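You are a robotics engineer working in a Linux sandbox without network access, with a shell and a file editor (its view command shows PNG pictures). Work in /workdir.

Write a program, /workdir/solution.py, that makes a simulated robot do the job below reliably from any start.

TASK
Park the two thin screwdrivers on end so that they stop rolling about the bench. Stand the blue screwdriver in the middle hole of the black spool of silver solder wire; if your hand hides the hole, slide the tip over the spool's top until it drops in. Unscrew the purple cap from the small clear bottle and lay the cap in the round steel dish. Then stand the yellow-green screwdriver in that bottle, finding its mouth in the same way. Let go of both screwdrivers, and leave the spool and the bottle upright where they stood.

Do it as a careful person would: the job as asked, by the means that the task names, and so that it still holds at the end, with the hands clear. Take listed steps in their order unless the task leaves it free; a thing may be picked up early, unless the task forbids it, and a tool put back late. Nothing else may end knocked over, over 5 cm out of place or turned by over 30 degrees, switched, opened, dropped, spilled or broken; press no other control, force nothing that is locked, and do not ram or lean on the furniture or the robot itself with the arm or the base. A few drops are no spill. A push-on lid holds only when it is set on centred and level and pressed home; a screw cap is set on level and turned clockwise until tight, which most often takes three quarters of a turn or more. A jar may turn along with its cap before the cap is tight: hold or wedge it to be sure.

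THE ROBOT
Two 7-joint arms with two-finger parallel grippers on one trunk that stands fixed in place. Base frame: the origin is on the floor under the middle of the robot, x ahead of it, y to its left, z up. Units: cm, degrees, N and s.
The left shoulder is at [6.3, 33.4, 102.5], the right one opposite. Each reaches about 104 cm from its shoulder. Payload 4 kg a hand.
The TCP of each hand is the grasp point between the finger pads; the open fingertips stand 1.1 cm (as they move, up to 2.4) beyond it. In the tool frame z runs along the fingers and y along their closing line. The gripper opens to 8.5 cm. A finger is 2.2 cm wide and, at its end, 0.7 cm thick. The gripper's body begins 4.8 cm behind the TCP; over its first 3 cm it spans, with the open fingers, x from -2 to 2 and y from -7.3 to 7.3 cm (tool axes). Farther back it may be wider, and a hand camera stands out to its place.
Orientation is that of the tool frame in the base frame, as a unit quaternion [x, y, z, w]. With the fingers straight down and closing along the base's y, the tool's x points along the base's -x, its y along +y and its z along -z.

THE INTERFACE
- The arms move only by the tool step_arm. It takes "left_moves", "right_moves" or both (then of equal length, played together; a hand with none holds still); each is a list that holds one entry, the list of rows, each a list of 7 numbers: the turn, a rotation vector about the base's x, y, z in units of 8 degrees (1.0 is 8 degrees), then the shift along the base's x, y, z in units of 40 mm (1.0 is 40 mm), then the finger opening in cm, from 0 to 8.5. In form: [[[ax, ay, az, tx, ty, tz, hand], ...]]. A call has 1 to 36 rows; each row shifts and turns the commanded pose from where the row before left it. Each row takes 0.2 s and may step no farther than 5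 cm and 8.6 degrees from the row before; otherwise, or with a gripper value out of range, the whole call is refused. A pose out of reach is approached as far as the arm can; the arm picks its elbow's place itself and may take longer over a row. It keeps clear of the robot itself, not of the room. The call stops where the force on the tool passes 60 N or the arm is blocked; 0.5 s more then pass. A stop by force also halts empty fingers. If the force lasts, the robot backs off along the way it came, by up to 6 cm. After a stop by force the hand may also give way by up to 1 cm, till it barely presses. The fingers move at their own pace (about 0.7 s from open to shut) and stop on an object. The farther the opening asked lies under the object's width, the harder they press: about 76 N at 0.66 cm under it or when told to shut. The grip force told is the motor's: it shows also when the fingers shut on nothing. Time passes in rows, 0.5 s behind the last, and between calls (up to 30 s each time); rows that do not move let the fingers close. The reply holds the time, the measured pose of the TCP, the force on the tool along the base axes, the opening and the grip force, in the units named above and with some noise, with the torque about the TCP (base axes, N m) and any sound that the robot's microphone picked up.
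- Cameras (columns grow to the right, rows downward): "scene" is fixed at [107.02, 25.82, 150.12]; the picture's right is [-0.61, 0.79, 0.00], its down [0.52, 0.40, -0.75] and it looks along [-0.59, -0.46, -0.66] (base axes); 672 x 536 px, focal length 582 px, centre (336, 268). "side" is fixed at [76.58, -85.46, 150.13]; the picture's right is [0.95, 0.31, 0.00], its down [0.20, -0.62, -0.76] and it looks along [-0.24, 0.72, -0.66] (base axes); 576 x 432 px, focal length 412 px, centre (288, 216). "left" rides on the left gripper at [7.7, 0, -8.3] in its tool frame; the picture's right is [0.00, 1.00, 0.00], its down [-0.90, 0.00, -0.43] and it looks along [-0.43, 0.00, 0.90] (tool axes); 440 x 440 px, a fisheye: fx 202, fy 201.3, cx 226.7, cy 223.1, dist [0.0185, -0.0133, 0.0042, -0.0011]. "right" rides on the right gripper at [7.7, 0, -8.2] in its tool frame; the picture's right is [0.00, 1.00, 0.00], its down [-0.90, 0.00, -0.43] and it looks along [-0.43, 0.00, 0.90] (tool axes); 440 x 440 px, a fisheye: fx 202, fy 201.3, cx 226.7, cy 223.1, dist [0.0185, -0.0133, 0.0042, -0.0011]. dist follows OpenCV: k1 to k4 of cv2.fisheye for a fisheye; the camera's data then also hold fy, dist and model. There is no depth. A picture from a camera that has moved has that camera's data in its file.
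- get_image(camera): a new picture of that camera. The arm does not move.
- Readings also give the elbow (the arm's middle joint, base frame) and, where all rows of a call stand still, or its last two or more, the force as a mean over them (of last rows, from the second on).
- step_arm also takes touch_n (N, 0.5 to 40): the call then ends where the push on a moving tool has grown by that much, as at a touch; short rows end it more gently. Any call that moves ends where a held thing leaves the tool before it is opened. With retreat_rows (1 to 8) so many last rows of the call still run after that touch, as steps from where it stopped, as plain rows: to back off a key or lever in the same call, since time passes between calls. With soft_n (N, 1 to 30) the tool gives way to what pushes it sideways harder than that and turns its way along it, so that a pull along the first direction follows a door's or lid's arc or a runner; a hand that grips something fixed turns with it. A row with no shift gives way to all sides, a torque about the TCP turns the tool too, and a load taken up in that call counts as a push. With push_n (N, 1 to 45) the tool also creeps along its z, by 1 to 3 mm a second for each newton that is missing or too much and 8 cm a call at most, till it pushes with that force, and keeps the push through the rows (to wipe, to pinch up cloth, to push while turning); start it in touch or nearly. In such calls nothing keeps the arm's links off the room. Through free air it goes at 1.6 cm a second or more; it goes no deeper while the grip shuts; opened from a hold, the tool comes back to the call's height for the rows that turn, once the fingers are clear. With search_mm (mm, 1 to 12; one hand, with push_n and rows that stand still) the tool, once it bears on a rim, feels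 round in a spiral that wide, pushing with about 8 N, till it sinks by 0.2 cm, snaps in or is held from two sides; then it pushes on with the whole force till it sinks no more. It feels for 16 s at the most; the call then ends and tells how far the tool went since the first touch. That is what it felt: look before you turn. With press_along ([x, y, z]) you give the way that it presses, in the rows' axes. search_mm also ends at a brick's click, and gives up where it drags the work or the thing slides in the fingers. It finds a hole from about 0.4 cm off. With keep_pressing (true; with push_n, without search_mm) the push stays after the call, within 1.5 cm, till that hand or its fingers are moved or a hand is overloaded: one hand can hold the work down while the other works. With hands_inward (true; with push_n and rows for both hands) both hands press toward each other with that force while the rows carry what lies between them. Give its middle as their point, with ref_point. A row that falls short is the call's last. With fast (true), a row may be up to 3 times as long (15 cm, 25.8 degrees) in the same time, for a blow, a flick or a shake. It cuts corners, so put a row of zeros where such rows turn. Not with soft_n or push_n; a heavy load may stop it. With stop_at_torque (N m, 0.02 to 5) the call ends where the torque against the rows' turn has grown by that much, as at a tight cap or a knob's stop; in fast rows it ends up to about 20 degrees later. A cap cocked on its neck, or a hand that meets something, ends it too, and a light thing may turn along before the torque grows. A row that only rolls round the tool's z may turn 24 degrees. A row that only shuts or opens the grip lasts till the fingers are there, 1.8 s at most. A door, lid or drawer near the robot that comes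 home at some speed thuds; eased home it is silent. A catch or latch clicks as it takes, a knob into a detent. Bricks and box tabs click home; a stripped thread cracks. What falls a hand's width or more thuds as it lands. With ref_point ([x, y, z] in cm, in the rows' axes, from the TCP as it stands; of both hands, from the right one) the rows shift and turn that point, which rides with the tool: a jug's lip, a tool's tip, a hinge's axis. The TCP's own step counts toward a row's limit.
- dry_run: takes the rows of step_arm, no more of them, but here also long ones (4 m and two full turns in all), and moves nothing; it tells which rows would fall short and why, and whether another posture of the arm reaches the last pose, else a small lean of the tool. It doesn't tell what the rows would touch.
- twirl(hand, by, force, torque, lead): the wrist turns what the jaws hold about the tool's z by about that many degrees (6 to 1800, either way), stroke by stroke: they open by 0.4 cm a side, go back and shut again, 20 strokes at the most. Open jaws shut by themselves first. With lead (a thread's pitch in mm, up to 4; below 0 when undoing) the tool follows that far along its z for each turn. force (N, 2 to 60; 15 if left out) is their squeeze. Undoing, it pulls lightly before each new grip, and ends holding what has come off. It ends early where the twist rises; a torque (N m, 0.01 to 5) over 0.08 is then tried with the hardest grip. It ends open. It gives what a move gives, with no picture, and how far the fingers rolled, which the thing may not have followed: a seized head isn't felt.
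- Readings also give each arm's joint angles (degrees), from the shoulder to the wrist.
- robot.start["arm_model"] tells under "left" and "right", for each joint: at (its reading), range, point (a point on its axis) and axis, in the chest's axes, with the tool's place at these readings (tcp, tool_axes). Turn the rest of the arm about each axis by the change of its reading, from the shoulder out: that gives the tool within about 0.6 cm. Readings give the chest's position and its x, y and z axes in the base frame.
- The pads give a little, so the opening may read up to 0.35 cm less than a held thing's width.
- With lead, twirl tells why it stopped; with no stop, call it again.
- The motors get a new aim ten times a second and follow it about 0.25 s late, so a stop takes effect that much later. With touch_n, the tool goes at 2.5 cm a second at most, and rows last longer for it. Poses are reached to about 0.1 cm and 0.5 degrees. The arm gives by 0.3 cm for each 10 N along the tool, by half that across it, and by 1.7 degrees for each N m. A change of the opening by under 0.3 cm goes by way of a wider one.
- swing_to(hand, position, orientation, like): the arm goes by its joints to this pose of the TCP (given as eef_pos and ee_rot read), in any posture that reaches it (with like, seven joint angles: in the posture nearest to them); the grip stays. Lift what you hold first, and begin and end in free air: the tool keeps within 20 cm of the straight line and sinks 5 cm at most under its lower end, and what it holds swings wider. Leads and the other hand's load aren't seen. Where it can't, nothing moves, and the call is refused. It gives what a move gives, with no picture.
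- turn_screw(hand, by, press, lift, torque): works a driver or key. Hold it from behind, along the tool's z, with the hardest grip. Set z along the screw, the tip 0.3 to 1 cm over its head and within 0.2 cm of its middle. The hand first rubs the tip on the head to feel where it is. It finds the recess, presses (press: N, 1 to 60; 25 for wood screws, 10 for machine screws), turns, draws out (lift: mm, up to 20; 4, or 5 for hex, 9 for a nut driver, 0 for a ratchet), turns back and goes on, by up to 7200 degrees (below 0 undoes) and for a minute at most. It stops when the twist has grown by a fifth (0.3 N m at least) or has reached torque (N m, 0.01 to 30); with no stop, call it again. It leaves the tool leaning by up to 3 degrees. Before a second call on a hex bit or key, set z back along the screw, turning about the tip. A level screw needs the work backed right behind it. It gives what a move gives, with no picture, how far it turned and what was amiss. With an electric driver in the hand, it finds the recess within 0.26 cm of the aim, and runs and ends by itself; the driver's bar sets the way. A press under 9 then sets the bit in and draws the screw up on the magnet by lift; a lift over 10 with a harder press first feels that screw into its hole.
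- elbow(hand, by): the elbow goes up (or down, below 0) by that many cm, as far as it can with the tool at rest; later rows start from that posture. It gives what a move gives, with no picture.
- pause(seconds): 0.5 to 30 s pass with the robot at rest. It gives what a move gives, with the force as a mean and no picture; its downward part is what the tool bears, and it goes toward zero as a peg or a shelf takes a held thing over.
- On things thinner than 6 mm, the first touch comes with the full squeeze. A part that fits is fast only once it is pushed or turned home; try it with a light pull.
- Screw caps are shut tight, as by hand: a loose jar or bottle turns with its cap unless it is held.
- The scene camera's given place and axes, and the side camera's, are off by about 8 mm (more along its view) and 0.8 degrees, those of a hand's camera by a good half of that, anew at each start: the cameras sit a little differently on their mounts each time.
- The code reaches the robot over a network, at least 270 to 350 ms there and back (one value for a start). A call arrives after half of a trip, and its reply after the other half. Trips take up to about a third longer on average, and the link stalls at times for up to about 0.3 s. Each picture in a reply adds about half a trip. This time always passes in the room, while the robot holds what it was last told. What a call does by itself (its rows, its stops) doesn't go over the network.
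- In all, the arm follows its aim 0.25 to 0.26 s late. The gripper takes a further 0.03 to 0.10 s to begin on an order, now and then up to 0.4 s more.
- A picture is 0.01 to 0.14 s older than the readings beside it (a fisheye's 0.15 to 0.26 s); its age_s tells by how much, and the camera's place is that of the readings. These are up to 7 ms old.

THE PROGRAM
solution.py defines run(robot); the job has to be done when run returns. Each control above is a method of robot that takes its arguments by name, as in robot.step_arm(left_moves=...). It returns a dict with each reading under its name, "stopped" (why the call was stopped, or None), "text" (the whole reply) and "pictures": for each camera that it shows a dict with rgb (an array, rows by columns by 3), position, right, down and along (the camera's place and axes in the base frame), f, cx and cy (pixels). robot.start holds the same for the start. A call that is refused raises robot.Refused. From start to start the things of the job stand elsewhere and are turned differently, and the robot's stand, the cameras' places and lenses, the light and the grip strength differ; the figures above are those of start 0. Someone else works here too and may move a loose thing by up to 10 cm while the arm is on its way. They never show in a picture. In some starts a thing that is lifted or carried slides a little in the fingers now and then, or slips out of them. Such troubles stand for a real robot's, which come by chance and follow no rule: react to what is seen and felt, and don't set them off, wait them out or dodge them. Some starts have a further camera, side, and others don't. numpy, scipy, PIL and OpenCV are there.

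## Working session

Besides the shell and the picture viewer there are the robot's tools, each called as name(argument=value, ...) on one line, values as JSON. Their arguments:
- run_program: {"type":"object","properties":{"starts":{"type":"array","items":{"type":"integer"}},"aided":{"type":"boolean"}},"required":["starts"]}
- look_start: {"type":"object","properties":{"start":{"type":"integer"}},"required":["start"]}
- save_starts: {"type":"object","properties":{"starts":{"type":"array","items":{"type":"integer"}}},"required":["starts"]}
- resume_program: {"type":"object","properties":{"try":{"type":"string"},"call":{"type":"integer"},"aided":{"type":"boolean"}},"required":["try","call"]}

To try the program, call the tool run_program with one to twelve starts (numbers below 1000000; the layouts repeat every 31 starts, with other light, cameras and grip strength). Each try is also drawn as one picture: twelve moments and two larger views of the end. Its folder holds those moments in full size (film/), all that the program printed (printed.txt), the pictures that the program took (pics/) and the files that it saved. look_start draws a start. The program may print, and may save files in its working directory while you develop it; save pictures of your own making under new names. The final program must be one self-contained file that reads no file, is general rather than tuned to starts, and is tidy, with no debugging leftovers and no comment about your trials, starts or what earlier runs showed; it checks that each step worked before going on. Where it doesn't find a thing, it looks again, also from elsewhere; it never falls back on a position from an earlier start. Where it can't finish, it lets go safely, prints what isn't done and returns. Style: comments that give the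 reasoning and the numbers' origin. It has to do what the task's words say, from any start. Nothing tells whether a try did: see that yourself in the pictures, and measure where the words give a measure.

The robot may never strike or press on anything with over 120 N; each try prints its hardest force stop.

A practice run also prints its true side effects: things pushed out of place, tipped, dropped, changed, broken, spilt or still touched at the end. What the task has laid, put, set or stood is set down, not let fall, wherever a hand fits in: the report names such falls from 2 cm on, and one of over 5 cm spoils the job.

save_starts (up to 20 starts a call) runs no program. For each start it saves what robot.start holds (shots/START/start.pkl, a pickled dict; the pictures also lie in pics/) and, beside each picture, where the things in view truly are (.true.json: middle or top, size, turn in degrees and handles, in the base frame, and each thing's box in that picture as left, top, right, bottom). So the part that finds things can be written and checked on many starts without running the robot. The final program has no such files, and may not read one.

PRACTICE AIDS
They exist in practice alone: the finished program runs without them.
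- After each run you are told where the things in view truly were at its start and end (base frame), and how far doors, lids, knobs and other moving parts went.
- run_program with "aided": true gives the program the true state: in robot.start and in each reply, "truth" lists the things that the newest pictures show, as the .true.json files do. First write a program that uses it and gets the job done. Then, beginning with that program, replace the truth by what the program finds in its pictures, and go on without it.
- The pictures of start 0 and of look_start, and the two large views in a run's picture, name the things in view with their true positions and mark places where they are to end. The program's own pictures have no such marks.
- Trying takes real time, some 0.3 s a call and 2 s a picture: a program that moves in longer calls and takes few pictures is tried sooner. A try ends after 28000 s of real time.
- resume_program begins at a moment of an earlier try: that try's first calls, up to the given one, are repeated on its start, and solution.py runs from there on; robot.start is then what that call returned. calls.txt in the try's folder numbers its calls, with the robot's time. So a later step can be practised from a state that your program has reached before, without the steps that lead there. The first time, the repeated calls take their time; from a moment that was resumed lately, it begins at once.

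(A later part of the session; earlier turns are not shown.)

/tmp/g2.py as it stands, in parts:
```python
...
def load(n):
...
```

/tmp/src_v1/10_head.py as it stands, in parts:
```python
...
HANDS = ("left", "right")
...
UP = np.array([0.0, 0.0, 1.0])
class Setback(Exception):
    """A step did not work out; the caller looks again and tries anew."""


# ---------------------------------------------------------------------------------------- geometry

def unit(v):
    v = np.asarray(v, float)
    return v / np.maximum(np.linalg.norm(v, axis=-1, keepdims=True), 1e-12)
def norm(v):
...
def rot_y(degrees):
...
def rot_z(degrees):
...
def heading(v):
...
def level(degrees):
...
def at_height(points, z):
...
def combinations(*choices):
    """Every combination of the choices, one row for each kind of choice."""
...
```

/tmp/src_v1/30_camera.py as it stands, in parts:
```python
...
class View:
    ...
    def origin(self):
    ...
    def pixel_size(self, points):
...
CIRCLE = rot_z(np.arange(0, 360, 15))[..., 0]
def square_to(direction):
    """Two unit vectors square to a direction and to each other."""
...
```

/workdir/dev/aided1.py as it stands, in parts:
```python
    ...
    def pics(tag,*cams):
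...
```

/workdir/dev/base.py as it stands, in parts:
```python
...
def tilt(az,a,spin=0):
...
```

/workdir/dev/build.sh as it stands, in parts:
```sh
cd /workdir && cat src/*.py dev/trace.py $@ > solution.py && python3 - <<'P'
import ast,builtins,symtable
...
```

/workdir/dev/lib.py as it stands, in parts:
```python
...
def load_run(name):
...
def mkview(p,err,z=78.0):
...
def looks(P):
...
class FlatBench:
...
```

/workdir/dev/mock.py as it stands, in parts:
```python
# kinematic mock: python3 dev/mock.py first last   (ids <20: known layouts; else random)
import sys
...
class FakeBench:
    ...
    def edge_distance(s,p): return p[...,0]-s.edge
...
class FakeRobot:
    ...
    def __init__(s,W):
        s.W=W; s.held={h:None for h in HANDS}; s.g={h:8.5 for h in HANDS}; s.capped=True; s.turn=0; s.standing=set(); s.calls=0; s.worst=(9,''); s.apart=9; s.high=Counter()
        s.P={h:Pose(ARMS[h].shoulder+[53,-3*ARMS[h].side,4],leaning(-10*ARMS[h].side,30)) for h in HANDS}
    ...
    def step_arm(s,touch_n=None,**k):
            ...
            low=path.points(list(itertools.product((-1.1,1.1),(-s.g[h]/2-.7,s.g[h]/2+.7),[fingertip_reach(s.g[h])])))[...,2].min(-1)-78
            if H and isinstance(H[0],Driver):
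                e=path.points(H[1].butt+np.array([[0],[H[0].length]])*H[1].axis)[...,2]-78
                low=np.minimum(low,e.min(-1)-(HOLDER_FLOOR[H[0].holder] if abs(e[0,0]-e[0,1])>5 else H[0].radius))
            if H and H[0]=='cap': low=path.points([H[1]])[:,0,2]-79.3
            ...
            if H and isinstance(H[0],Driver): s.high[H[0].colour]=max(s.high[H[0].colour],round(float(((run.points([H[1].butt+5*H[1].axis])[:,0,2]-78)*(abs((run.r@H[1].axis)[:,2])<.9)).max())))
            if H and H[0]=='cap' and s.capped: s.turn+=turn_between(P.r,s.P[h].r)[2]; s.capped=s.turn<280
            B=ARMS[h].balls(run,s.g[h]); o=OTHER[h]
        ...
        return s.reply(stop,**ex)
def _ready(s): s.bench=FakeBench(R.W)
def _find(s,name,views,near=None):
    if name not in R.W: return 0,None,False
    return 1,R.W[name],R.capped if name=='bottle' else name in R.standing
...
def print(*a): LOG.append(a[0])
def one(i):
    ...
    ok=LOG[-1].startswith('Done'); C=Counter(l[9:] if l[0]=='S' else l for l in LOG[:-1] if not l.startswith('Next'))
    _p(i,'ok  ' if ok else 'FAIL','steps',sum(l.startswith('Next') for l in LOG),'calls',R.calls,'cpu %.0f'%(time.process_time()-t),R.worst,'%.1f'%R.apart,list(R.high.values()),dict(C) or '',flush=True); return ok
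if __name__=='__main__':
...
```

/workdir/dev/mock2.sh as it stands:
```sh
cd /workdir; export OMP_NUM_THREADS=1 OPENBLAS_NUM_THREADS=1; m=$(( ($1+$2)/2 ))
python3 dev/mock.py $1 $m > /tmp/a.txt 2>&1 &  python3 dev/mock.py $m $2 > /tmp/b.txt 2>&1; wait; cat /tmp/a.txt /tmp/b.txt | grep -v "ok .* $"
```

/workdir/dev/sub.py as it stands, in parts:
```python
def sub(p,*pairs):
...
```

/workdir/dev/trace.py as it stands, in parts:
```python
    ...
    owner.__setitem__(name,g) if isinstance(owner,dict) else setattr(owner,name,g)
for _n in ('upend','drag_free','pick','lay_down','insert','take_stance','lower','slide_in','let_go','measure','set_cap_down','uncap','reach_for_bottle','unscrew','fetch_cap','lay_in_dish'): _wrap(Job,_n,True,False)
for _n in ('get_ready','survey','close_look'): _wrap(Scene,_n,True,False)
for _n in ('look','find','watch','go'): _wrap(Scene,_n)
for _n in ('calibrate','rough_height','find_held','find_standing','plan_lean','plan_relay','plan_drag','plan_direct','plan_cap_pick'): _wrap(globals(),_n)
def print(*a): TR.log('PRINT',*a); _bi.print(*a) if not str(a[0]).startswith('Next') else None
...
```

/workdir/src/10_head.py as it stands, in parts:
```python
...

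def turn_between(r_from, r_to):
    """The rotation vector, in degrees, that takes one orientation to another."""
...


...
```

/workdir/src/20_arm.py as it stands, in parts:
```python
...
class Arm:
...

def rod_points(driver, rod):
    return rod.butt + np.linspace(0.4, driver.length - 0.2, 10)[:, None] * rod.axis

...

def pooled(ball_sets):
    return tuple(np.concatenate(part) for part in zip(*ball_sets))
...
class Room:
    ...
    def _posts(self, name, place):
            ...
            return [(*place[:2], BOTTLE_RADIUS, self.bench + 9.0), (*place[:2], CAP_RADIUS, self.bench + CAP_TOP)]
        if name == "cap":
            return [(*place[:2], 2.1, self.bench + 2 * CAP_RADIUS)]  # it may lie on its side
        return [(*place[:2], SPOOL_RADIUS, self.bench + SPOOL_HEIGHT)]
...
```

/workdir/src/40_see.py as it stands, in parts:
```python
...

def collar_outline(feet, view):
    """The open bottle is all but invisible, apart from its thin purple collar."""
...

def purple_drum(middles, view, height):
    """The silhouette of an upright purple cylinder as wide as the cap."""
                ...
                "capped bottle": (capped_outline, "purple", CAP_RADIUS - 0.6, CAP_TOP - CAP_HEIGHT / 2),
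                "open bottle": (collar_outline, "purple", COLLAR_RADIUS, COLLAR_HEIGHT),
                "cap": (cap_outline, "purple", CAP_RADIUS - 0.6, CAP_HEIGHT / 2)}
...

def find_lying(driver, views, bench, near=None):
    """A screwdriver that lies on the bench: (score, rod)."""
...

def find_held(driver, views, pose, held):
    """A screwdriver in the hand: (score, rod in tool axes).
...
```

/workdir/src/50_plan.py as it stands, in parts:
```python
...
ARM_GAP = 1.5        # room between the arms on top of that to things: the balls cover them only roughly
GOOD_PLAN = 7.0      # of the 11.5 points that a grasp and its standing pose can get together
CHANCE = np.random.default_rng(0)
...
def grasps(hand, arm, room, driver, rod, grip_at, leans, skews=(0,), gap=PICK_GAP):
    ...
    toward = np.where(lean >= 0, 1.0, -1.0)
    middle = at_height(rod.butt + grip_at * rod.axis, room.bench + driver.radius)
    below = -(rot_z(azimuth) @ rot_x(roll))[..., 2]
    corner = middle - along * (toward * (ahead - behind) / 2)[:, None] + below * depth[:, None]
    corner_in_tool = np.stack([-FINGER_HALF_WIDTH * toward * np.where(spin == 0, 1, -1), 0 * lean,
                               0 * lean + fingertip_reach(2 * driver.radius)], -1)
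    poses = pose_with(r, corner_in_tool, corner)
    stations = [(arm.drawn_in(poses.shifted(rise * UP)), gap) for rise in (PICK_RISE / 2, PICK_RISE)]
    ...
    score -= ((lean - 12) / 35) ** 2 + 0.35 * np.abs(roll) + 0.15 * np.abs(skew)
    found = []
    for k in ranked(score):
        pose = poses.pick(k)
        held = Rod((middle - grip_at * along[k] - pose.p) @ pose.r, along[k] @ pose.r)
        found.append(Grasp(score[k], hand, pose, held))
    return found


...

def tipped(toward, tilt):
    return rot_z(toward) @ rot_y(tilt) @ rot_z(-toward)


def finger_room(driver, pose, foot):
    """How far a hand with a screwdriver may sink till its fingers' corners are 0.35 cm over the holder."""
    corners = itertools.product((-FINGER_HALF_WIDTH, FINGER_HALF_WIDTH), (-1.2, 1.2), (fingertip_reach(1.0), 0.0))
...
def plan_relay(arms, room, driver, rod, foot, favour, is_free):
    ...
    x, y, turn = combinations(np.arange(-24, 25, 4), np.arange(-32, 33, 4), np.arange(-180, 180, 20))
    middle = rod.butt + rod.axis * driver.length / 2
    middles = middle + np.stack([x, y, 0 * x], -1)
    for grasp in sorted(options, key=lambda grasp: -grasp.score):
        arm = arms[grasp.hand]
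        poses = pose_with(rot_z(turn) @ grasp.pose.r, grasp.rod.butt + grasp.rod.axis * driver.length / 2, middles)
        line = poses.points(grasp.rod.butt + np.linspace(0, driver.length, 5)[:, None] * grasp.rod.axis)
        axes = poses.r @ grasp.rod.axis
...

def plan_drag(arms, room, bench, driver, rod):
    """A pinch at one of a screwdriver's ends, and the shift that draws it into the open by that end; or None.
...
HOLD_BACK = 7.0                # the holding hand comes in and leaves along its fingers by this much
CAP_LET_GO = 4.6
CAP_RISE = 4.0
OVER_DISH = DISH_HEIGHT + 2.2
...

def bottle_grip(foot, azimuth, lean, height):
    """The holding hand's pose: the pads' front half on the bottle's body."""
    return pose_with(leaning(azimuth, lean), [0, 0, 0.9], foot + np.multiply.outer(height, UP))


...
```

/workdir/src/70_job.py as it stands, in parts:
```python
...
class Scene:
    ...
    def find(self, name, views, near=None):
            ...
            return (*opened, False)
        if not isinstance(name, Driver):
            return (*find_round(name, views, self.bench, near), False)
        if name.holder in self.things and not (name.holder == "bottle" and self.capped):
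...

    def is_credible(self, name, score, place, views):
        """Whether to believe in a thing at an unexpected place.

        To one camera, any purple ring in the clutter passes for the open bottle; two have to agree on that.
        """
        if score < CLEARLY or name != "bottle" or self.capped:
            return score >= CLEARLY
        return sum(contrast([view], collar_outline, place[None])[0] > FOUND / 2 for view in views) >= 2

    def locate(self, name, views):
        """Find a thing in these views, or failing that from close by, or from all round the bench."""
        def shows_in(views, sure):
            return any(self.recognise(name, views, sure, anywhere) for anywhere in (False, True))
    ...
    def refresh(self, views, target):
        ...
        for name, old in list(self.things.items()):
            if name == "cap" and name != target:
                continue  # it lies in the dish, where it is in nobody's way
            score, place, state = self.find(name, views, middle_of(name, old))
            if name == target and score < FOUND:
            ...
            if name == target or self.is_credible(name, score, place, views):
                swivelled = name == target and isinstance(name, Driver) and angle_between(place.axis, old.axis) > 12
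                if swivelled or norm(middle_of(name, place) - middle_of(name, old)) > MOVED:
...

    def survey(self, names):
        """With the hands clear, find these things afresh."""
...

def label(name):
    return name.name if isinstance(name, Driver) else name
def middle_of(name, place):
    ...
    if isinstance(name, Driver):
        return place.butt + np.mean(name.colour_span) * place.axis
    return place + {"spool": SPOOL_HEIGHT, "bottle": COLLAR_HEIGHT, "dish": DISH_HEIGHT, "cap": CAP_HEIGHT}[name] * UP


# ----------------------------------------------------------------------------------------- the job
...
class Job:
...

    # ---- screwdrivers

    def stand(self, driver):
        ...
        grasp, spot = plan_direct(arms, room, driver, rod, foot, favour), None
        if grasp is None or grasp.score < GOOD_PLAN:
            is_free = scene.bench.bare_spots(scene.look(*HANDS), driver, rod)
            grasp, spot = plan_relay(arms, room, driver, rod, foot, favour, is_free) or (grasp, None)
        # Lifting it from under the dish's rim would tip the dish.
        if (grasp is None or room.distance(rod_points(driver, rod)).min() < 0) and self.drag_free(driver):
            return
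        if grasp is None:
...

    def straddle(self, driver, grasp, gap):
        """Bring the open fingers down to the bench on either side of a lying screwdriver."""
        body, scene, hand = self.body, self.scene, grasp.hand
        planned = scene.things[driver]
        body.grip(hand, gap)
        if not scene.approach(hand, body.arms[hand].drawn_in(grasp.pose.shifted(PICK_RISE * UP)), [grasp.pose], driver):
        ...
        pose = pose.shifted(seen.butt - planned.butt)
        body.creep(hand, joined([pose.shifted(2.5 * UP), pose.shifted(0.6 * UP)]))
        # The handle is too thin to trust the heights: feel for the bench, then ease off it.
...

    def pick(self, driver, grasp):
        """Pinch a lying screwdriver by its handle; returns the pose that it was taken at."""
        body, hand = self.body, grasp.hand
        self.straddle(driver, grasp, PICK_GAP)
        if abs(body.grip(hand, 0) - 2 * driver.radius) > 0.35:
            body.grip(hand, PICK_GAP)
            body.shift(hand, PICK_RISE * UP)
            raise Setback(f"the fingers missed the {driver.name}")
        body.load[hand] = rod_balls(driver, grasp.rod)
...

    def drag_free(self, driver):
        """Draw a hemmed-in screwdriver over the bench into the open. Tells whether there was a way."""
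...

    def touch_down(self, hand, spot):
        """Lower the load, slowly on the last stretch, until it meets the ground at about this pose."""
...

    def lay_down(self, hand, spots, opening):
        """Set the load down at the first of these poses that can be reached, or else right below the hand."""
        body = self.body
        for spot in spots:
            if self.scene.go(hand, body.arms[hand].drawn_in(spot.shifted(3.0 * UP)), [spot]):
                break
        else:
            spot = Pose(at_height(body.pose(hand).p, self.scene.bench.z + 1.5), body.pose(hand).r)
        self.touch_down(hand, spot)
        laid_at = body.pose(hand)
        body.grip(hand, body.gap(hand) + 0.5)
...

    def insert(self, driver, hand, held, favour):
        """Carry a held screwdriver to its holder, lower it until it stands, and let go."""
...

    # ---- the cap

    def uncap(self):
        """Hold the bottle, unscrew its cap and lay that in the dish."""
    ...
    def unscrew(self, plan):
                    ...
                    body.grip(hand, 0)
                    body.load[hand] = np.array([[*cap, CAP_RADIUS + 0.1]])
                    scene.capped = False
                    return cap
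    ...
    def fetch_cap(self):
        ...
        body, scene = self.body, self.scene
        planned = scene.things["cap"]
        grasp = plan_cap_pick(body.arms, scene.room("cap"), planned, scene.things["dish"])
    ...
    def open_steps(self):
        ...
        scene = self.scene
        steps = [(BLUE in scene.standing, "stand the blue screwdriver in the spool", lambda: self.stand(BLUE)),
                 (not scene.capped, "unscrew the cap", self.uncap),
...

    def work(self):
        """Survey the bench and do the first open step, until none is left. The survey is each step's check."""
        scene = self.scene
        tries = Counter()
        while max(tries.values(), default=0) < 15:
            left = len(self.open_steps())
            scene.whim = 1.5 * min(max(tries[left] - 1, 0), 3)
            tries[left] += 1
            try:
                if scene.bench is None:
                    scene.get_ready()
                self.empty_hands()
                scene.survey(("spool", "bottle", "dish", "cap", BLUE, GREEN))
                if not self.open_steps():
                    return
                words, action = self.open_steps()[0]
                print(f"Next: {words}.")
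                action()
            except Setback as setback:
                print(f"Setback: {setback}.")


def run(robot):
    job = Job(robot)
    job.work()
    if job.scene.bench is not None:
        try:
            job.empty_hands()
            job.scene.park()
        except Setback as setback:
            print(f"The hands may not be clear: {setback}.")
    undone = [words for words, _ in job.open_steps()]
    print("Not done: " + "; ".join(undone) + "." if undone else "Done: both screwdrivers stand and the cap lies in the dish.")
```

```bash
cd /workdir && python3 - <<'P'
exec(open('/workdir/dev/sub.py').read())
cut('src/70_job.py','    def is_credible(','    def locate(','''    def is_credible(self, name, score, place, views):
        """Whether to believe in a thing at an unexpected place: it shows clearly, or two cameras agree on it.

        The open bottle always needs two, since to one camera any purple ring in the clutter passes for it.
        """
        kind = name if name != "bottle" else "capped bottle" if self.capped else "open bottle"
        if score > CLEARLY and kind != "open bottle":
            return True
        return (score > FOUND and kind in ROUND_THINGS
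                and sum(contrast([view], ROUND_THINGS[kind][0], place[None])[0] > FOUND for view in views) >= 2)

''')
sub('src/70_job.py',('''            if name == "cap" and name != target:
                continue  # it lies in the dish, where it is in nobody's way
''','''            if name != target and (name == "cap" or name in self.standing):
                continue  # what is in the dish or a holder only moves along with that
'''),
('grasp.score < GOOD_PLAN:','grasp.score < POOR_PLAN:'))
cut('src/70_job.py','    def lay_down(','        self.touch_down(hand, spot)\n','''    def lay_down(self, hand, spots, opening):
        """Set the load down at the first of these poses that can be reached, or else on open bench near by."""
        body, scene, arm = self.body, self.scene, self.body.arms[hand]
        spots = spots + plan_putting_by(arm, scene.room(), scene.bench, body.aim[hand], body.load[hand])[:15:3]
        for spot in spots:
            if scene.go(hand, arm.drawn_in(spot.shifted(3.0 * UP)), [spot]):
                break
        else:
            spot = Pose(at_height(body.pose(hand).p, scene.bench.z + 1.5), body.pose(hand).r)
''')
sub('src/50_plan.py',('GOOD_PLAN = 7.0      # of the 11.5 points that a grasp and its standing pose can get together','POOR_PLAN, GOOD_PLAN = 6.3, 7.0  # of the 11.5 points that a grasp and its standing pose can get together'),
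('def plan_drag(','''def plan_putting_by(arm, room, bench, start, load):
    """Poses that set a load on open bench near by, held as it is; best first."""
    x, y = combinations(np.arange(-20, 21, 4), np.arange(-20, 21, 4))
    height = (start.points(load[:, :3])[:, 2] - load[:, 3]).min() - bench.z
    poses = joined([start] * len(x)).shifted(np.stack([x, y, 0 * x - height], -1))
    points = poses.points(load[:, :3])
    space = (np.minimum(room.distance(points), bench.edge_distance(points)) - load[:, 3]).min(-1)
    score = rate(arm, room, [(poses, CAP_GAP)], None, True) + np.minimum(space, 5.0) - 0.1 * np.hypot(x, y)
    return [poses.pick(k) for k in ranked(np.where(space > 1.0, score, -np.inf))]


def plan_drag('''))
cut('src/70_job.py','    def work(',None,'''    def work(self):
        """Survey the bench and do the first open step, until none is left. The survey is each step's check."""
        scene = self.scene
        tries, setbacks = Counter(), Counter()
        while max(tries.values(), default=0) < 16 and max(setbacks.values(), default=0) < 10:
            tries[len(self.open_steps())] += 1
            try:
                if scene.bench is None:
                    scene.get_ready()
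                self.empty_hands()
                scene.survey(("spool", "bottle", "dish", "cap", BLUE, GREEN))
                if not self.open_steps():
                    return
                words, action = self.open_steps()[0]
                print(f"Next: {words}.")
                action()
                scene.whim = 0.0
            except MISHAPS as setback:
                print(f"Setback: {setback}.")
                # The more often the same thing has gone wrong, the more the next plan may differ.
                scene.whim = 1.5 * min(setbacks[str(setback)], 3)
                setbacks[str(setback)] += 1

    def finish(self):
        """Leave the hands empty and clear, and tell what is not done."""
        try:
            if self.scene.bench is not None:
                self.empty_hands()
                self.scene.park()
        except MISHAPS as setback:
            print(f"The hands may not be clear: {setback}.")
        undone = "; ".join(words for words, _ in self.open_steps())
        print(f"Not done: {undone}." if undone else "Done: both screwdrivers stand and the cap lies in the dish.")


def run(robot):
    job = Job(robot)
    job.work()
    job.finish()
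''')
sub('src/10_head.py',('''tries anew."""

''','''tries anew."""


# A freak picture or pose may also upset the arithmetic; that is a reason to look again, too.
MISHAPS = (Setback, ArithmeticError, LookupError, ValueError)

'''))
sub('dev/mock.py',("            if H and H[0]=='cap' and s.capped: s.turn","""            if H and isinstance(H[0],Driver):
                c=run.points([H[1].butt+5*H[1].axis])[:,0]; s.out+=int((c[:,0]<BENCH.edge+2).sum()); s.rows+=n
            if H and H[0]=='cap' and s.capped: s.turn"""),("s.high=Counter()","s.high=Counter(); s.out=s.rows=0"),
("def _ready(s): s.bench=FakeBench(R.W)","def _ready(s):\n    global BENCH; s.bench=BENCH=FakeBench(R.W)\nMISHAPS=Setback"),("list(R.high.values()),","list(R.high.values()),'out',R.out,"))
P
sh dev/build.sh; sh dev/mock2.sh 0 60; cat /tmp/a.txt /tmp/b.txt | grep -o "out [0-9]*" | cut -c5- | tr '\n' ' '; cat /tmp/a.txt /tmp/b.txt | grep -o "steps [0-9]*" | sort | uniq -c
```

```text
failed []
failed []
0 0 0 0 0 0 0 0 0 0 0 0 0 0 0 0 0 0 0 0 0 0 0 0 0 0 0 0 0 0 0 0 0 0 10 0 0 0 18 0 0 0 0 0 0 0 0 0 0 8 0 0 0 0 0 0 0 0 0 0      33 steps 3
     22 steps 4
      5 steps 5
```

```bash
cd /workdir && grep "pics" runs/020_start80/trace.txt | awk -F'[][]' '$2>=440 && $2<=500'; python3 - <<'P'
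exec(open('/workdir/dev/lib.py').read())
f,P=load_run('20.80'); pickle.dump([{**p,'pic':{**p['pic'],'rgb':cv2.imencode('.png',p['pic']['rgb'])[1]}} for p in P[:150]],open(f+'/pics.pkl','wb'))
P
python3 dev/crop.py /tmp/c.png 2 20.80:117:o:grey 20.80:118:o:grey 20.80:120:o:grey 20.80:120:o:purple
```

```text
[452]   pics 116 (le ri sc) survey
[458]   pics 119 (le ri sc) close_look
[465]   pics 122 (le ri sc) close_look
[469]   pics 125 (le sc) survey
[481]   pics 127 (le sc) survey
[488]   pics 129 (le sc) survey
[493]   pics 131 (le sc) survey
[499]   pics 133 (ri sc) survey
```

View /tmp/c.png

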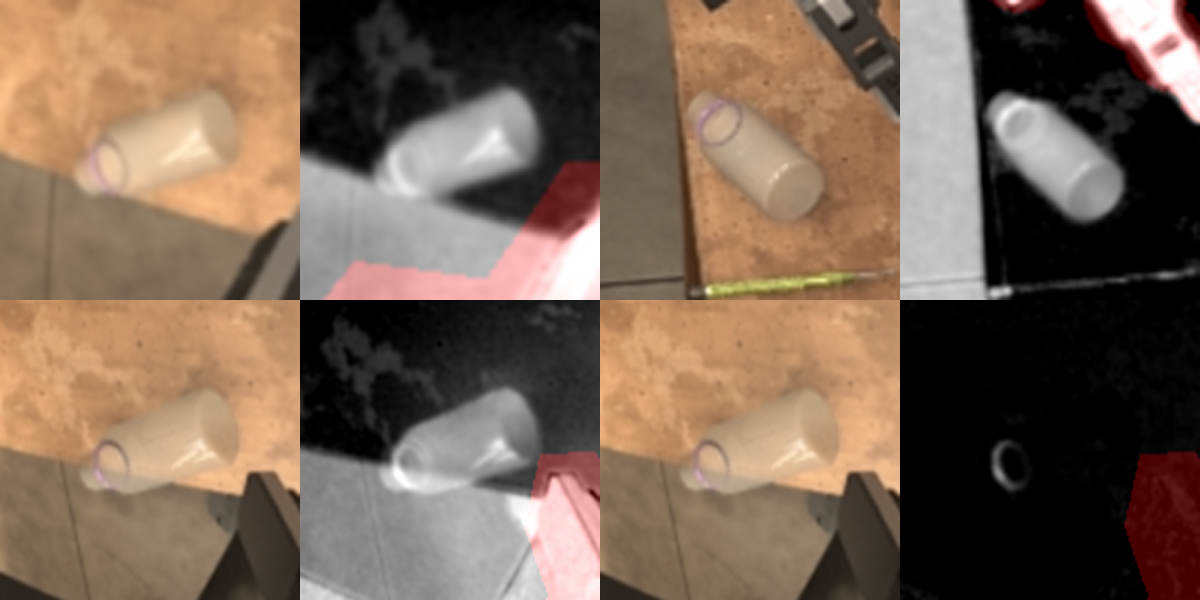

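```bash
cd /workdir && cat src/*.py > backup/v020.py && python3 - <<'P'
exec(open('/workdir/dev/sub.py').read())
# ---- perception
cut('src/40_see.py','def collar_outline(','def purple_drum(','''def collar_edges(bases, axes, view, share):
    """The bottle's thin purple collar, against what is seen on either side of it."""
    spokes = CIRCLE[:, :2] @ square_to(axes)
    ring = (bases + COLLAR_HEIGHT * axes)[:, None] + COLLAR_RADIUS * spokes
    across = unit(np.cross(np.cross(axes[:, None], spokes), ring - view.origin))
    reach = (0.4 + 1.5 * view.pixel_size(ring)[..., None]) * across
    return [Edges("purple", ring, ring + side * reach, share / 2, 0.7) for side in (-1, 1)]


def open_outline(feet, view):
    """The open bottle is found by its collar alone, which its shoulder hides from a low camera."""
    return collar_edges(feet, UP[None], view, float(view.origin[2] > feet[0, 2] + BOTTLE_HEIGHT + 2.0))


def fallen_outline(bottles, view):
    """A bottle on its side: its collar, and the sides of its milky body against the wood."""
    body = bottles.butt[:, None] + np.linspace(0.5, BOTTLE_SHOULDER - 0.8, 8)[:, None] * bottles.axis[:, None]
    aside = unit(np.cross(bottles.axis[:, None], body - view.origin))
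    blurred = 0.15 + 2 * view.pixel_size(body)[..., None]
    return collar_edges(*bottles, view, 0.5) + [
        Edges("grey", body + side * aside * (BOTTLE_RADIUS - blurred), body + side * aside * (BOTTLE_RADIUS + blurred),
              0.25, 0.5) for side in (-1, 1)]


''')
sub('src/40_see.py',('(collar_outline, "purple"','(open_outline, "purple"'))
cut('src/40_see.py','def find_lying(','def find_held(','''def find_fallen(views, bench, near=None):
    """The bottle lying on its side: (score, a rod from its base toward its mouth)."""
    def bottles(places):
        axes = level(places[..., 2])
        return Rod(at_height(places, bench.z + BOTTLE_RADIUS) - COLLAR_HEIGHT * axes, axes)

    spots, marked = spots_with(views, "purple", 0.2, bench.z + BOTTLE_RADIUS, 0.25, near)
    by_collar = cv2.dilate(marked.astype(np.uint8), np.ones((13, 13), np.uint8)) & bench.holds(spots)
    trials = [(*spot, angle) for spot in spots[::3, ::3][by_collar[::3, ::3] > 0] for angle in range(0, 360, 10)]
    score, place = best_fit(views, lambda places, view: fallen_outline(bottles(places), view),
                            np.array(trials), (0.3, 0.3, 4.0))
    return score, None if place is None else bottles(place)


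def lines_with(views, cue, bench, z, near):
    """Places (x, y, heading) on a level plane where some view shows a thin line of colour."""
    step, lines = 0.35, []
    spots, marked = spots_with(views, cue, 0.42, z, step, near)
    x, y = np.mgrid[-10:11, -10:11]
    for angle in range(0, 180, 10):
        dx, dy, _ = level(angle)
        # The colour is on the line, and not 1.5 cm to either side of it.
        line, beside = ((np.abs(np.abs(x * dy - y * dx) - off / step) < 0.6) & (np.hypot(x, y) <= 10) for off in (0, 1.5))
        ridge = cv2.filter2D(marked.astype(np.float32), -1, line / line.sum() - beside / beside.sum())
        lines += [(*spot, angle) for spot in spots[(ridge > max(0.3, ridge.max() - 0.4)) & bench.holds(spots)]]
    return lines


def find_lying(driver, views, bench, near=None):
    """A screwdriver that lies on the bench, or has fallen onto something on it: (score, rod)."""
    z = bench.z + driver.radius

    def rods(x, y, angle, lift=0.0, dip=0.0):
        axes = (rot_z(angle) @ rot_y(dip))[..., 0]
        return Rod(np.stack([x, y, 0 * x + z + lift], -1) - np.mean(driver.colour_span) * axes, axes)

    def outline(places, view):
        return rod_outline(driver, rods(*places.T), view)

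    def fit(trials, steps):
        score, place = best_fit(views, outline, np.array(trials), steps)
        if place is None:
            return score, None
        end_for_end = place * [1, 1, 1, 1, -1][:len(steps)] + [0, 0, 180, 0, 0][:len(steps)]
        score, place = best_fit(views, outline, np.array([place, end_for_end]), steps)
        return score, rods(*place)

    flat = fit(lines_with(views, driver.colour, bench, z, near), (0.2, 0.2, 2.5))
    if flat[0] > 0.6:
        return flat
    # Two more ways to move always fit a little better, so this has to win by a good margin.
    propped = fit([(*line, lift, dip) for lift in np.arange(1.0, DISH_HEIGHT + 1.5, 0.8)
                   for line in lines_with(views, driver.colour, bench, z + lift, near)[::2]
                   for dip in range(-36, 37, 12)], (0.2, 0.2, 3.0, 0.3, 4.0))
    return propped if propped[0] > max(flat[0] + 0.15, CLEARLY) else flat


''')
# ---- room
sub('src/20_arm.py',('''        if name == "cap":
''','''        if name == "fallen bottle":
            return [(x, y, radius, z + radius) for x, y, z, radius in bottle_balls(place)]
        if name == "cap":
'''),
('def pooled(','''def bottle_balls(bottle):
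    return np.array([[*(bottle.butt + along * bottle.axis), BOTTLE_RADIUS] for along in (1.5, 4.0, 6.5, 9.0)])


def pooled('''),
('def rod_points(','''def rod_in_tool(pose, rod):
    return Rod((rod.butt - pose.p) @ pose.r, rod.axis @ pose.r)


def tilt_of(rod):
    """The turn that takes a level rod to the slope of this one."""
    return tipped(heading(rod.axis), -np.degrees(np.arcsin(rod.axis[2])))


def rod_points('''))
sub('src/50_plan.py',('''def tipped(toward, tilt):
    return rot_z(toward) @ rot_y(tilt) @ rot_z(-toward)


''',''),
('''    middle = at_height(rod.butt + grip_at * rod.axis, room.bench + driver.radius)
''','''    middle, tilt = rod.butt + grip_at * rod.axis, tilt_of(rod)
'''),
('''    corner = middle - along * (toward * (ahead - behind) / 2)[:, None] + below * depth[:, None]
''','''    corner = below * depth[:, None] - along * (toward * (ahead - behind) / 2)[:, None]
'''),
('poses = pose_with(r, corner_in_tool, corner)','poses = pose_with(tilt @ r, corner_in_tool, middle + corner @ tilt.T)'),
('''    found = []
    for k in ranked(score):
        pose = poses.pick(k)
        held = Rod((middle - grip_at * along[k] - pose.p) @ pose.r, along[k] @ pose.r)
        found.append(Grasp(score[k], hand, pose, held))
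    return found
''','''    axes = along @ tilt.T
    return [Grasp(score[k], hand, poses.pick(k), rod_in_tool(poses.pick(k), Rod(middle - grip_at * axes[k], axes[k])))
            for k in ranked(score)]
'''),
('''    middle = rod.butt + rod.axis * driver.length / 2
    middles = middle + np.stack([x, y, 0 * x], -1)
''','''    middles = at_height(rod.butt + rod.axis * driver.length / 2, room.bench + driver.radius) + np.stack([x, y, 0 * x], -1)
'''),
('''        poses = pose_with(rot_z(turn) @ grasp.pose.r, grasp.rod.butt + grasp.rod.axis * driver.length / 2, middles)
''','''        poses = pose_with(rot_z(turn) @ tilt_of(rod).T @ grasp.pose.r,
                          grasp.rod.butt + grasp.rod.axis * driver.length / 2, middles)
'''),
('''    return pose_with(leaning(azimuth, lean), [0, 0, 0.9], foot + np.multiply.outer(height, UP))
''','''    return pose_with(leaning(azimuth, lean, spin), BOTTLE_IN_TOOL, foot + np.multiply.outer(height, UP))


def plan_righting(arms, room, fallen, foot):
    """A grasp of the fallen bottle, and the pose that stands it at `foot` or as near as there is room; or None.

    The fingers point a little toward its base, so that the hand ends up clear of the bench.
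    """
    leans, spins = combinations((10, 20, 30, 40), (0, 180))
    grips = pose_with(leaning(heading(-fallen.axis), leans, spins), BOTTLE_IN_TOOL, fallen.butt + 6.0 * fallen.axis)
    spots = foot + np.vstack([away * CIRCLE for away in range(5)])
    spot = spots[np.minimum(room.distance(spots), BOTTLE_RADIUS + 0.8).argmax()]
    best_score, best = -np.inf, None
    for hand, arm in arms.items():
        stations = [(grips, HOLD_GAP), (arm.drawn_in(grips.shifted(PICK_RISE * UP)), HOLD_GAP)]
        scores = rate(arm, room, stations, None, True)
        for k in ranked(scores):
            grip = grips.pick(k)
            stands = bottle_grip(spot, np.arange(-180.0, 180.0, 10.0), 90 - leans[k], 6.0, 180 - spins[k])
            score = scores[k] + rate(arm, room, [(stands, HOLD_GAP), (stands.shifted(PICK_RISE * UP), HOLD_GAP)])
            score -= np.abs(arm.joints(stands) - arm.joints(grip))[:, 4:].sum(-1) / 100
            if score.max() > best_score:
                grasp = Grasp(scores[k], hand, grip, rod_in_tool(grip, fallen))
                best_score, best = score.max(), (grasp, stands.pick(score.argmax()))
    return best
'''),
('''def bottle_grip(foot, azimuth, lean, height):
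    """The holding hand's pose: the pads' front half on the bottle's body."""
''','''def bottle_grip(foot, azimuth, lean, height, spin=0.0):
'''),
('CAP_LET_GO = 4.6\n',"BOTTLE_IN_TOOL = (0, 0, 0.9)   # its axis lies between the pads' front halves\nCAP_LET_GO = 4.6\n"))
sub('src/10_head.py',('def turn_between(','''def tipped(toward, tilt):
    """The turn that leans an upright thing by `tilt` in the direction `toward`."""
    return rot_z(toward) @ rot_y(tilt) @ rot_z(-toward)


def turn_between('''))
# ---- scene and job
sub('src/70_job.py',('''        if not isinstance(name, Driver):
            return (*find_round''','''        if name == "fallen bottle":
            return (*find_fallen(views, self.bench, near), False)
        if not isinstance(name, Driver):
            return (*find_round'''),
('swivelled = name == target and isinstance(name, Driver) and','swivelled = name == target and isinstance(old, Rod) and'),
('''        return place.butt + np.mean(name.colour_span) * place.axis
''','''        return place.butt + np.mean(name.colour_span) * place.axis
    if name == "fallen bottle":
        return place.butt + BOTTLE_HEIGHT / 2 * place.axis
'''),
('scene.survey(("spool", "bottle", "dish", "cap", BLUE, GREEN))','scene.survey()'),
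('''        steps = [(BLUE in''','''        steps = [("fallen bottle" not in scene.things, "stand the fallen bottle up again", self.right_bottle),
                 (BLUE in'''),
('''        # Lifting it from under the dish's rim would tip the dish.
        if (grasp is None or room.distance(rod_points(driver, rod)).min() < 0) and self.drag_free(driver):
''','''        points = rod_points(driver, rod) - scene.things["dish"]
        under_rim = DISH_FLOOR_RADIUS < norm(points).min() < DISH_RADIUS and points[:, 2].max() < 1.5
        if (grasp is None or under_rim) and self.drag_free(driver):  # lifting it from there would tip the dish
'''))
cut('src/70_job.py','    def survey(','def label(','''    def survey(self):
        """With the hands clear, find all things afresh."""
        self.park()
        views = self.look(*HANDS)
        self.things.pop("fallen bottle", None)
        self.locate("spool", views)
        self.locate("dish", views)
        # The bottle is so light that a falling screwdriver can knock it over.
        gone = "bottle" in self.things and not self.recognise("bottle", views)
        if not (gone and self.recognise("fallen bottle", views)):
            self.locate("bottle", views)
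        if self.capped:
            self.things.pop("cap", None)
        else:
            self.locate("cap", views)
        self.locate(BLUE, views)
        self.locate(GREEN, views)


''')
cut('src/70_job.py','    def straddle(','        body.creep(hand, joined(','''    def straddle(self, driver, grasp, gap):
        """Bring the open fingers down to the bench on either side of a lying screwdriver."""
        body, hand = self.body, grasp.hand
        pose = self.reach_for(driver, grasp, gap)
''')
cut('src/70_job.py','    def pick(','    def drag_free(','''    def pick(self, driver, grasp):
        """Pinch a lying screwdriver by its handle; returns the pose that it was taken at."""
        self.straddle(driver, grasp, PICK_GAP)
        self.seize(driver, grasp.hand, 2 * driver.radius + np.array([-0.35, 0.35]), PICK_GAP)
        self.body.load[grasp.hand] = rod_balls(driver, grasp.rod)
        return self.body.aim[grasp.hand]

''')
s=open('/workdir/src/70_job.py').read()
i,j=s.index('    def touch_down('),s.index('    def insert(')
moved=s[i:j]; s=s[:i]+s[j:]
s=s.replace('    # ---- screwdrivers\n','''    # ---- taking and putting down

    def reach_for(self, name, grasp, gap):
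        """Bring the open hand over a thing; returns the grasp's pose as a last look from there corrects it."""
        body, scene, hand = self.body, self.scene, grasp.hand
        planned = scene.things[name]
        body.grip(hand, gap)
        if not scene.approach(hand, body.arms[hand].drawn_in(grasp.pose.shifted(PICK_RISE * UP)), [grasp.pose], name):
            raise Setback(f"there is no way to the {label(name)}")
        seen = scene.things[name]
        if not isinstance(seen, Rod):
            return grasp.pose.shifted(seen - planned)
        turn = tilt_of(seen) @ rot_z(heading(seen.axis) - heading(planned.axis)) @ tilt_of(planned).T
        return grasp.pose.swung(turn, planned.butt).shifted(seen.butt - planned.butt)

    def seize(self, name, hand, widths, gap):
        """Shut the fingers on a thing. Unless they stop between these widths, open them to `gap` and draw back."""
        body = self.body
        if not widths[0] < body.grip(hand, 0) < widths[1]:
            body.grip(hand, gap)
            body.shift(hand, PICK_RISE * UP)
            raise Setback(f"the fingers missed the {label(name)}")
        del self.scene.things[name]

'''+moved+'    # ---- screwdrivers\n')
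s=s.replace('    # ---- the cap\n\n','''    # ---- the bottle and its cap

    def right_bottle(self):
        """Stand the bottle up again where it stood."""
        body, scene = self.body, self.scene
        foot = scene.things.pop("bottle")
        try:
            plan = plan_righting(body.arms, scene.room("fallen bottle"), scene.things["fallen bottle"], foot)
            if plan is None:
                raise Setback("no hand can stand the bottle up")
            grasp, stand = plan
            hand, pose = grasp.hand, self.reach_for("fallen bottle", grasp, HOLD_GAP)
            body.creep(hand, joined([pose.shifted(3.8 * UP), pose]))
            body.grip(hand, 2 * BOTTLE_RADIUS + 0.6)
            self.seize("fallen bottle", hand, 2 * BOTTLE_RADIUS + np.array([-0.5, 0.5]), HOLD_GAP)
            body.load[hand] = bottle_balls(grasp.rod)
            body.shift(hand, 3.0 * UP, 0.7)
            self.lay_down(hand, [stand, pose], HOLD_GAP)
        finally:
            scene.things["bottle"] = foot

''')
open('/workdir/src/70_job.py','w').write(s)
cut('src/70_job.py','        planned = scene.things["cap"]','        body.load[hand] = np.array([[*cap, CAP_RADIUS + 0.1]])\n        body.shift','''        grasp = plan_cap_pick(body.arms, scene.room("cap"), scene.things["cap"], scene.things["dish"])
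        if grasp is None:
            raise Setback("no hand can get at the cap")
        hand, pose = grasp.hand, self.reach_for("cap", grasp, CAP_GAP)
        cap = (scene.things["cap"] + CAP_HEIGHT / 2 * UP - pose.p) @ pose.r
        body.creep(hand, joined([body.arms[hand].drawn_in(pose.shifted(3.8 * UP)), pose]))
        self.seize("cap", hand, (CAP_HEIGHT - 0.5, 2 * CAP_RADIUS + 0.6), CAP_GAP)  # it may lie on its side
''')
sub('dev/trace.py',("('upend','drag_free',","('upend','right_bottle','drag_free',"),("'plan_drag',","'plan_drag','plan_righting',"))
P
sh dev/build.sh; cat > /tmp/t.py <<'P'
exec(open('/workdir/dev/lib.py').read())
f,P=load_run('20.80'); err=pickle.load(open(f+'/err.pkl','rb'))
for g in looks(P):
    if g[0]['i']<80 or len(g)<2: continue
    V=[mkview(p,err) for p in g]; t=time.time(); s,r=find_fallen(V,FlatBench())
    print(g[0]['i'],g[0]['tag'],'%.2f'%s,None if r is None else (r.butt+5.6*r.axis,round(heading(r.axis))),g[0]['truth']['small clear bottle']['centre'],'%.1fs'%(time.time()-t),'open %.2f'%find_round('open bottle',V,FlatBench())[0])
P
python3 /tmp/t.py
```

```text
80 lay_in_dish 0.42 (array([67.88, 28.84, 80.4 ]), 64) [58.9, -9.8, 83.6] 1.1s open 0.65
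83 lay_in_dish 0.45 (array([ 69.81, -40.24,  80.4 ]), 107) [58.9, -9.8, 83.6] 0.8s open 0.62
86 set_cap_down 0.43 (array([68.29, 30.38, 80.4 ]), 72) [58.9, -9.8, 83.6] 0.7s open 0.54
89 survey 0.49 (array([67.96, 29.19, 80.4 ]), 71) [58.9, -9.8, 83.6] 0.9s open 0.68
92 start 0.40 (array([59.22, -7.7 , 80.4 ]), 81) [58.9, -9.8, 83.6] 0.7s open 0.67
95 start 0.71 (array([59.59, -4.14, 80.4 ]), 83) [58.9, -9.8, 83.6] 0.7s open 0.66
98 survey 0.48 (array([66.99, 30.24, 80.4 ]), 110) [58.9, -9.8, 83.6] 0.9s open 0.67
101 pick 0.52 (array([68.38, 30.28, 80.4 ]), 72) [58.9, -9.8, 83.6] 0.6s open 0.67
104 pick 0.60 (array([59.53, -4.12, 80.4 ]), 83) [58.9, -9.8, 83.6] 0.6s open 0.65
107 survey 0.49 (array([67.99, 29.07, 80.4 ]), 71) [58.9, -9.8, 83.6] 0.9s open 0.67
110 pick 0.44 (array([66.74, 30.3 , 80.4 ]), 115) [58.9, -9.8, 83.6] 0.7s open 0.66
113 pick 0.47 (array([67.35, 29.02, 80.4 ]), 110) [58.9, -9.8, 83.6] 0.6s open 0.62
116 survey 0.53 (array([54.82, -3.17, 80.4 ]), 118) [54.9, -3.3, 80.4] 0.6s open 0.21
119 close_look 0.48 (array([54.8, -3.2, 80.4]), 118) [54.9, -3.3, 80.4] 0.7s open 0.39
122 close_look 0.53 (array([54.82, -3.11, 80.4 ]), 118) [54.9, -3.3, 80.4] 0.8s open 0.23
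125 survey 0.57 (array([66.97, 29.86, 80.4 ]), 103) [54.9, -3.3, 80.4] 0.4s open 0.49
127 survey 0.55 (array([54.85, -3.15, 80.4 ]), 118) [54.9, -3.3, 80.4] 0.4s open 0.38
129 survey 0.63 (array([54.7 , -3.18, 80.4 ]), 116) [54.9, -3.3, 80.4] 0.4s open 0.39
131 survey 0.59 (array([54.79, -3.1 , 80.4 ]), 118) [54.9, -3.3, 80.4] 0.4s open 0.38
133 survey 0.60 (array([68.1 , 30.58, 80.4 ]), 80) [54.9, -3.3, 80.4] 0.4s open 0.38
135 survey 0.63 (array([54.75, -3.08, 80.4 ]), 117) [54.9, -3.3, 80.4] 0.3s open 0.49
137 survey 0.59 (array([54.76, -3.19, 80.4 ]), 116) [54.9, -3.3, 80.4] 0.3s open 0.51
139 survey 0.77 (array([53.69, -0.51, 80.4 ]), 115) [54.9, -3.3, 80.4] 0.5s open 0.50
141 survey 0.52 (array([54.82, -3.17, 80.4 ]), 118) [54.9, -3.3, 80.4] 0.7s open 0.22
144 close_look 0.60 (array([54.91, -3.22, 80.4 ]), 118) [54.9, -3.3, 80.4] 0.6s open 0.28
147 close_look 0.49 (array([54.82, -3.11, 80.4 ]), 118) [54.9, -3.3, 80.4] 0.7s open 0.15
```

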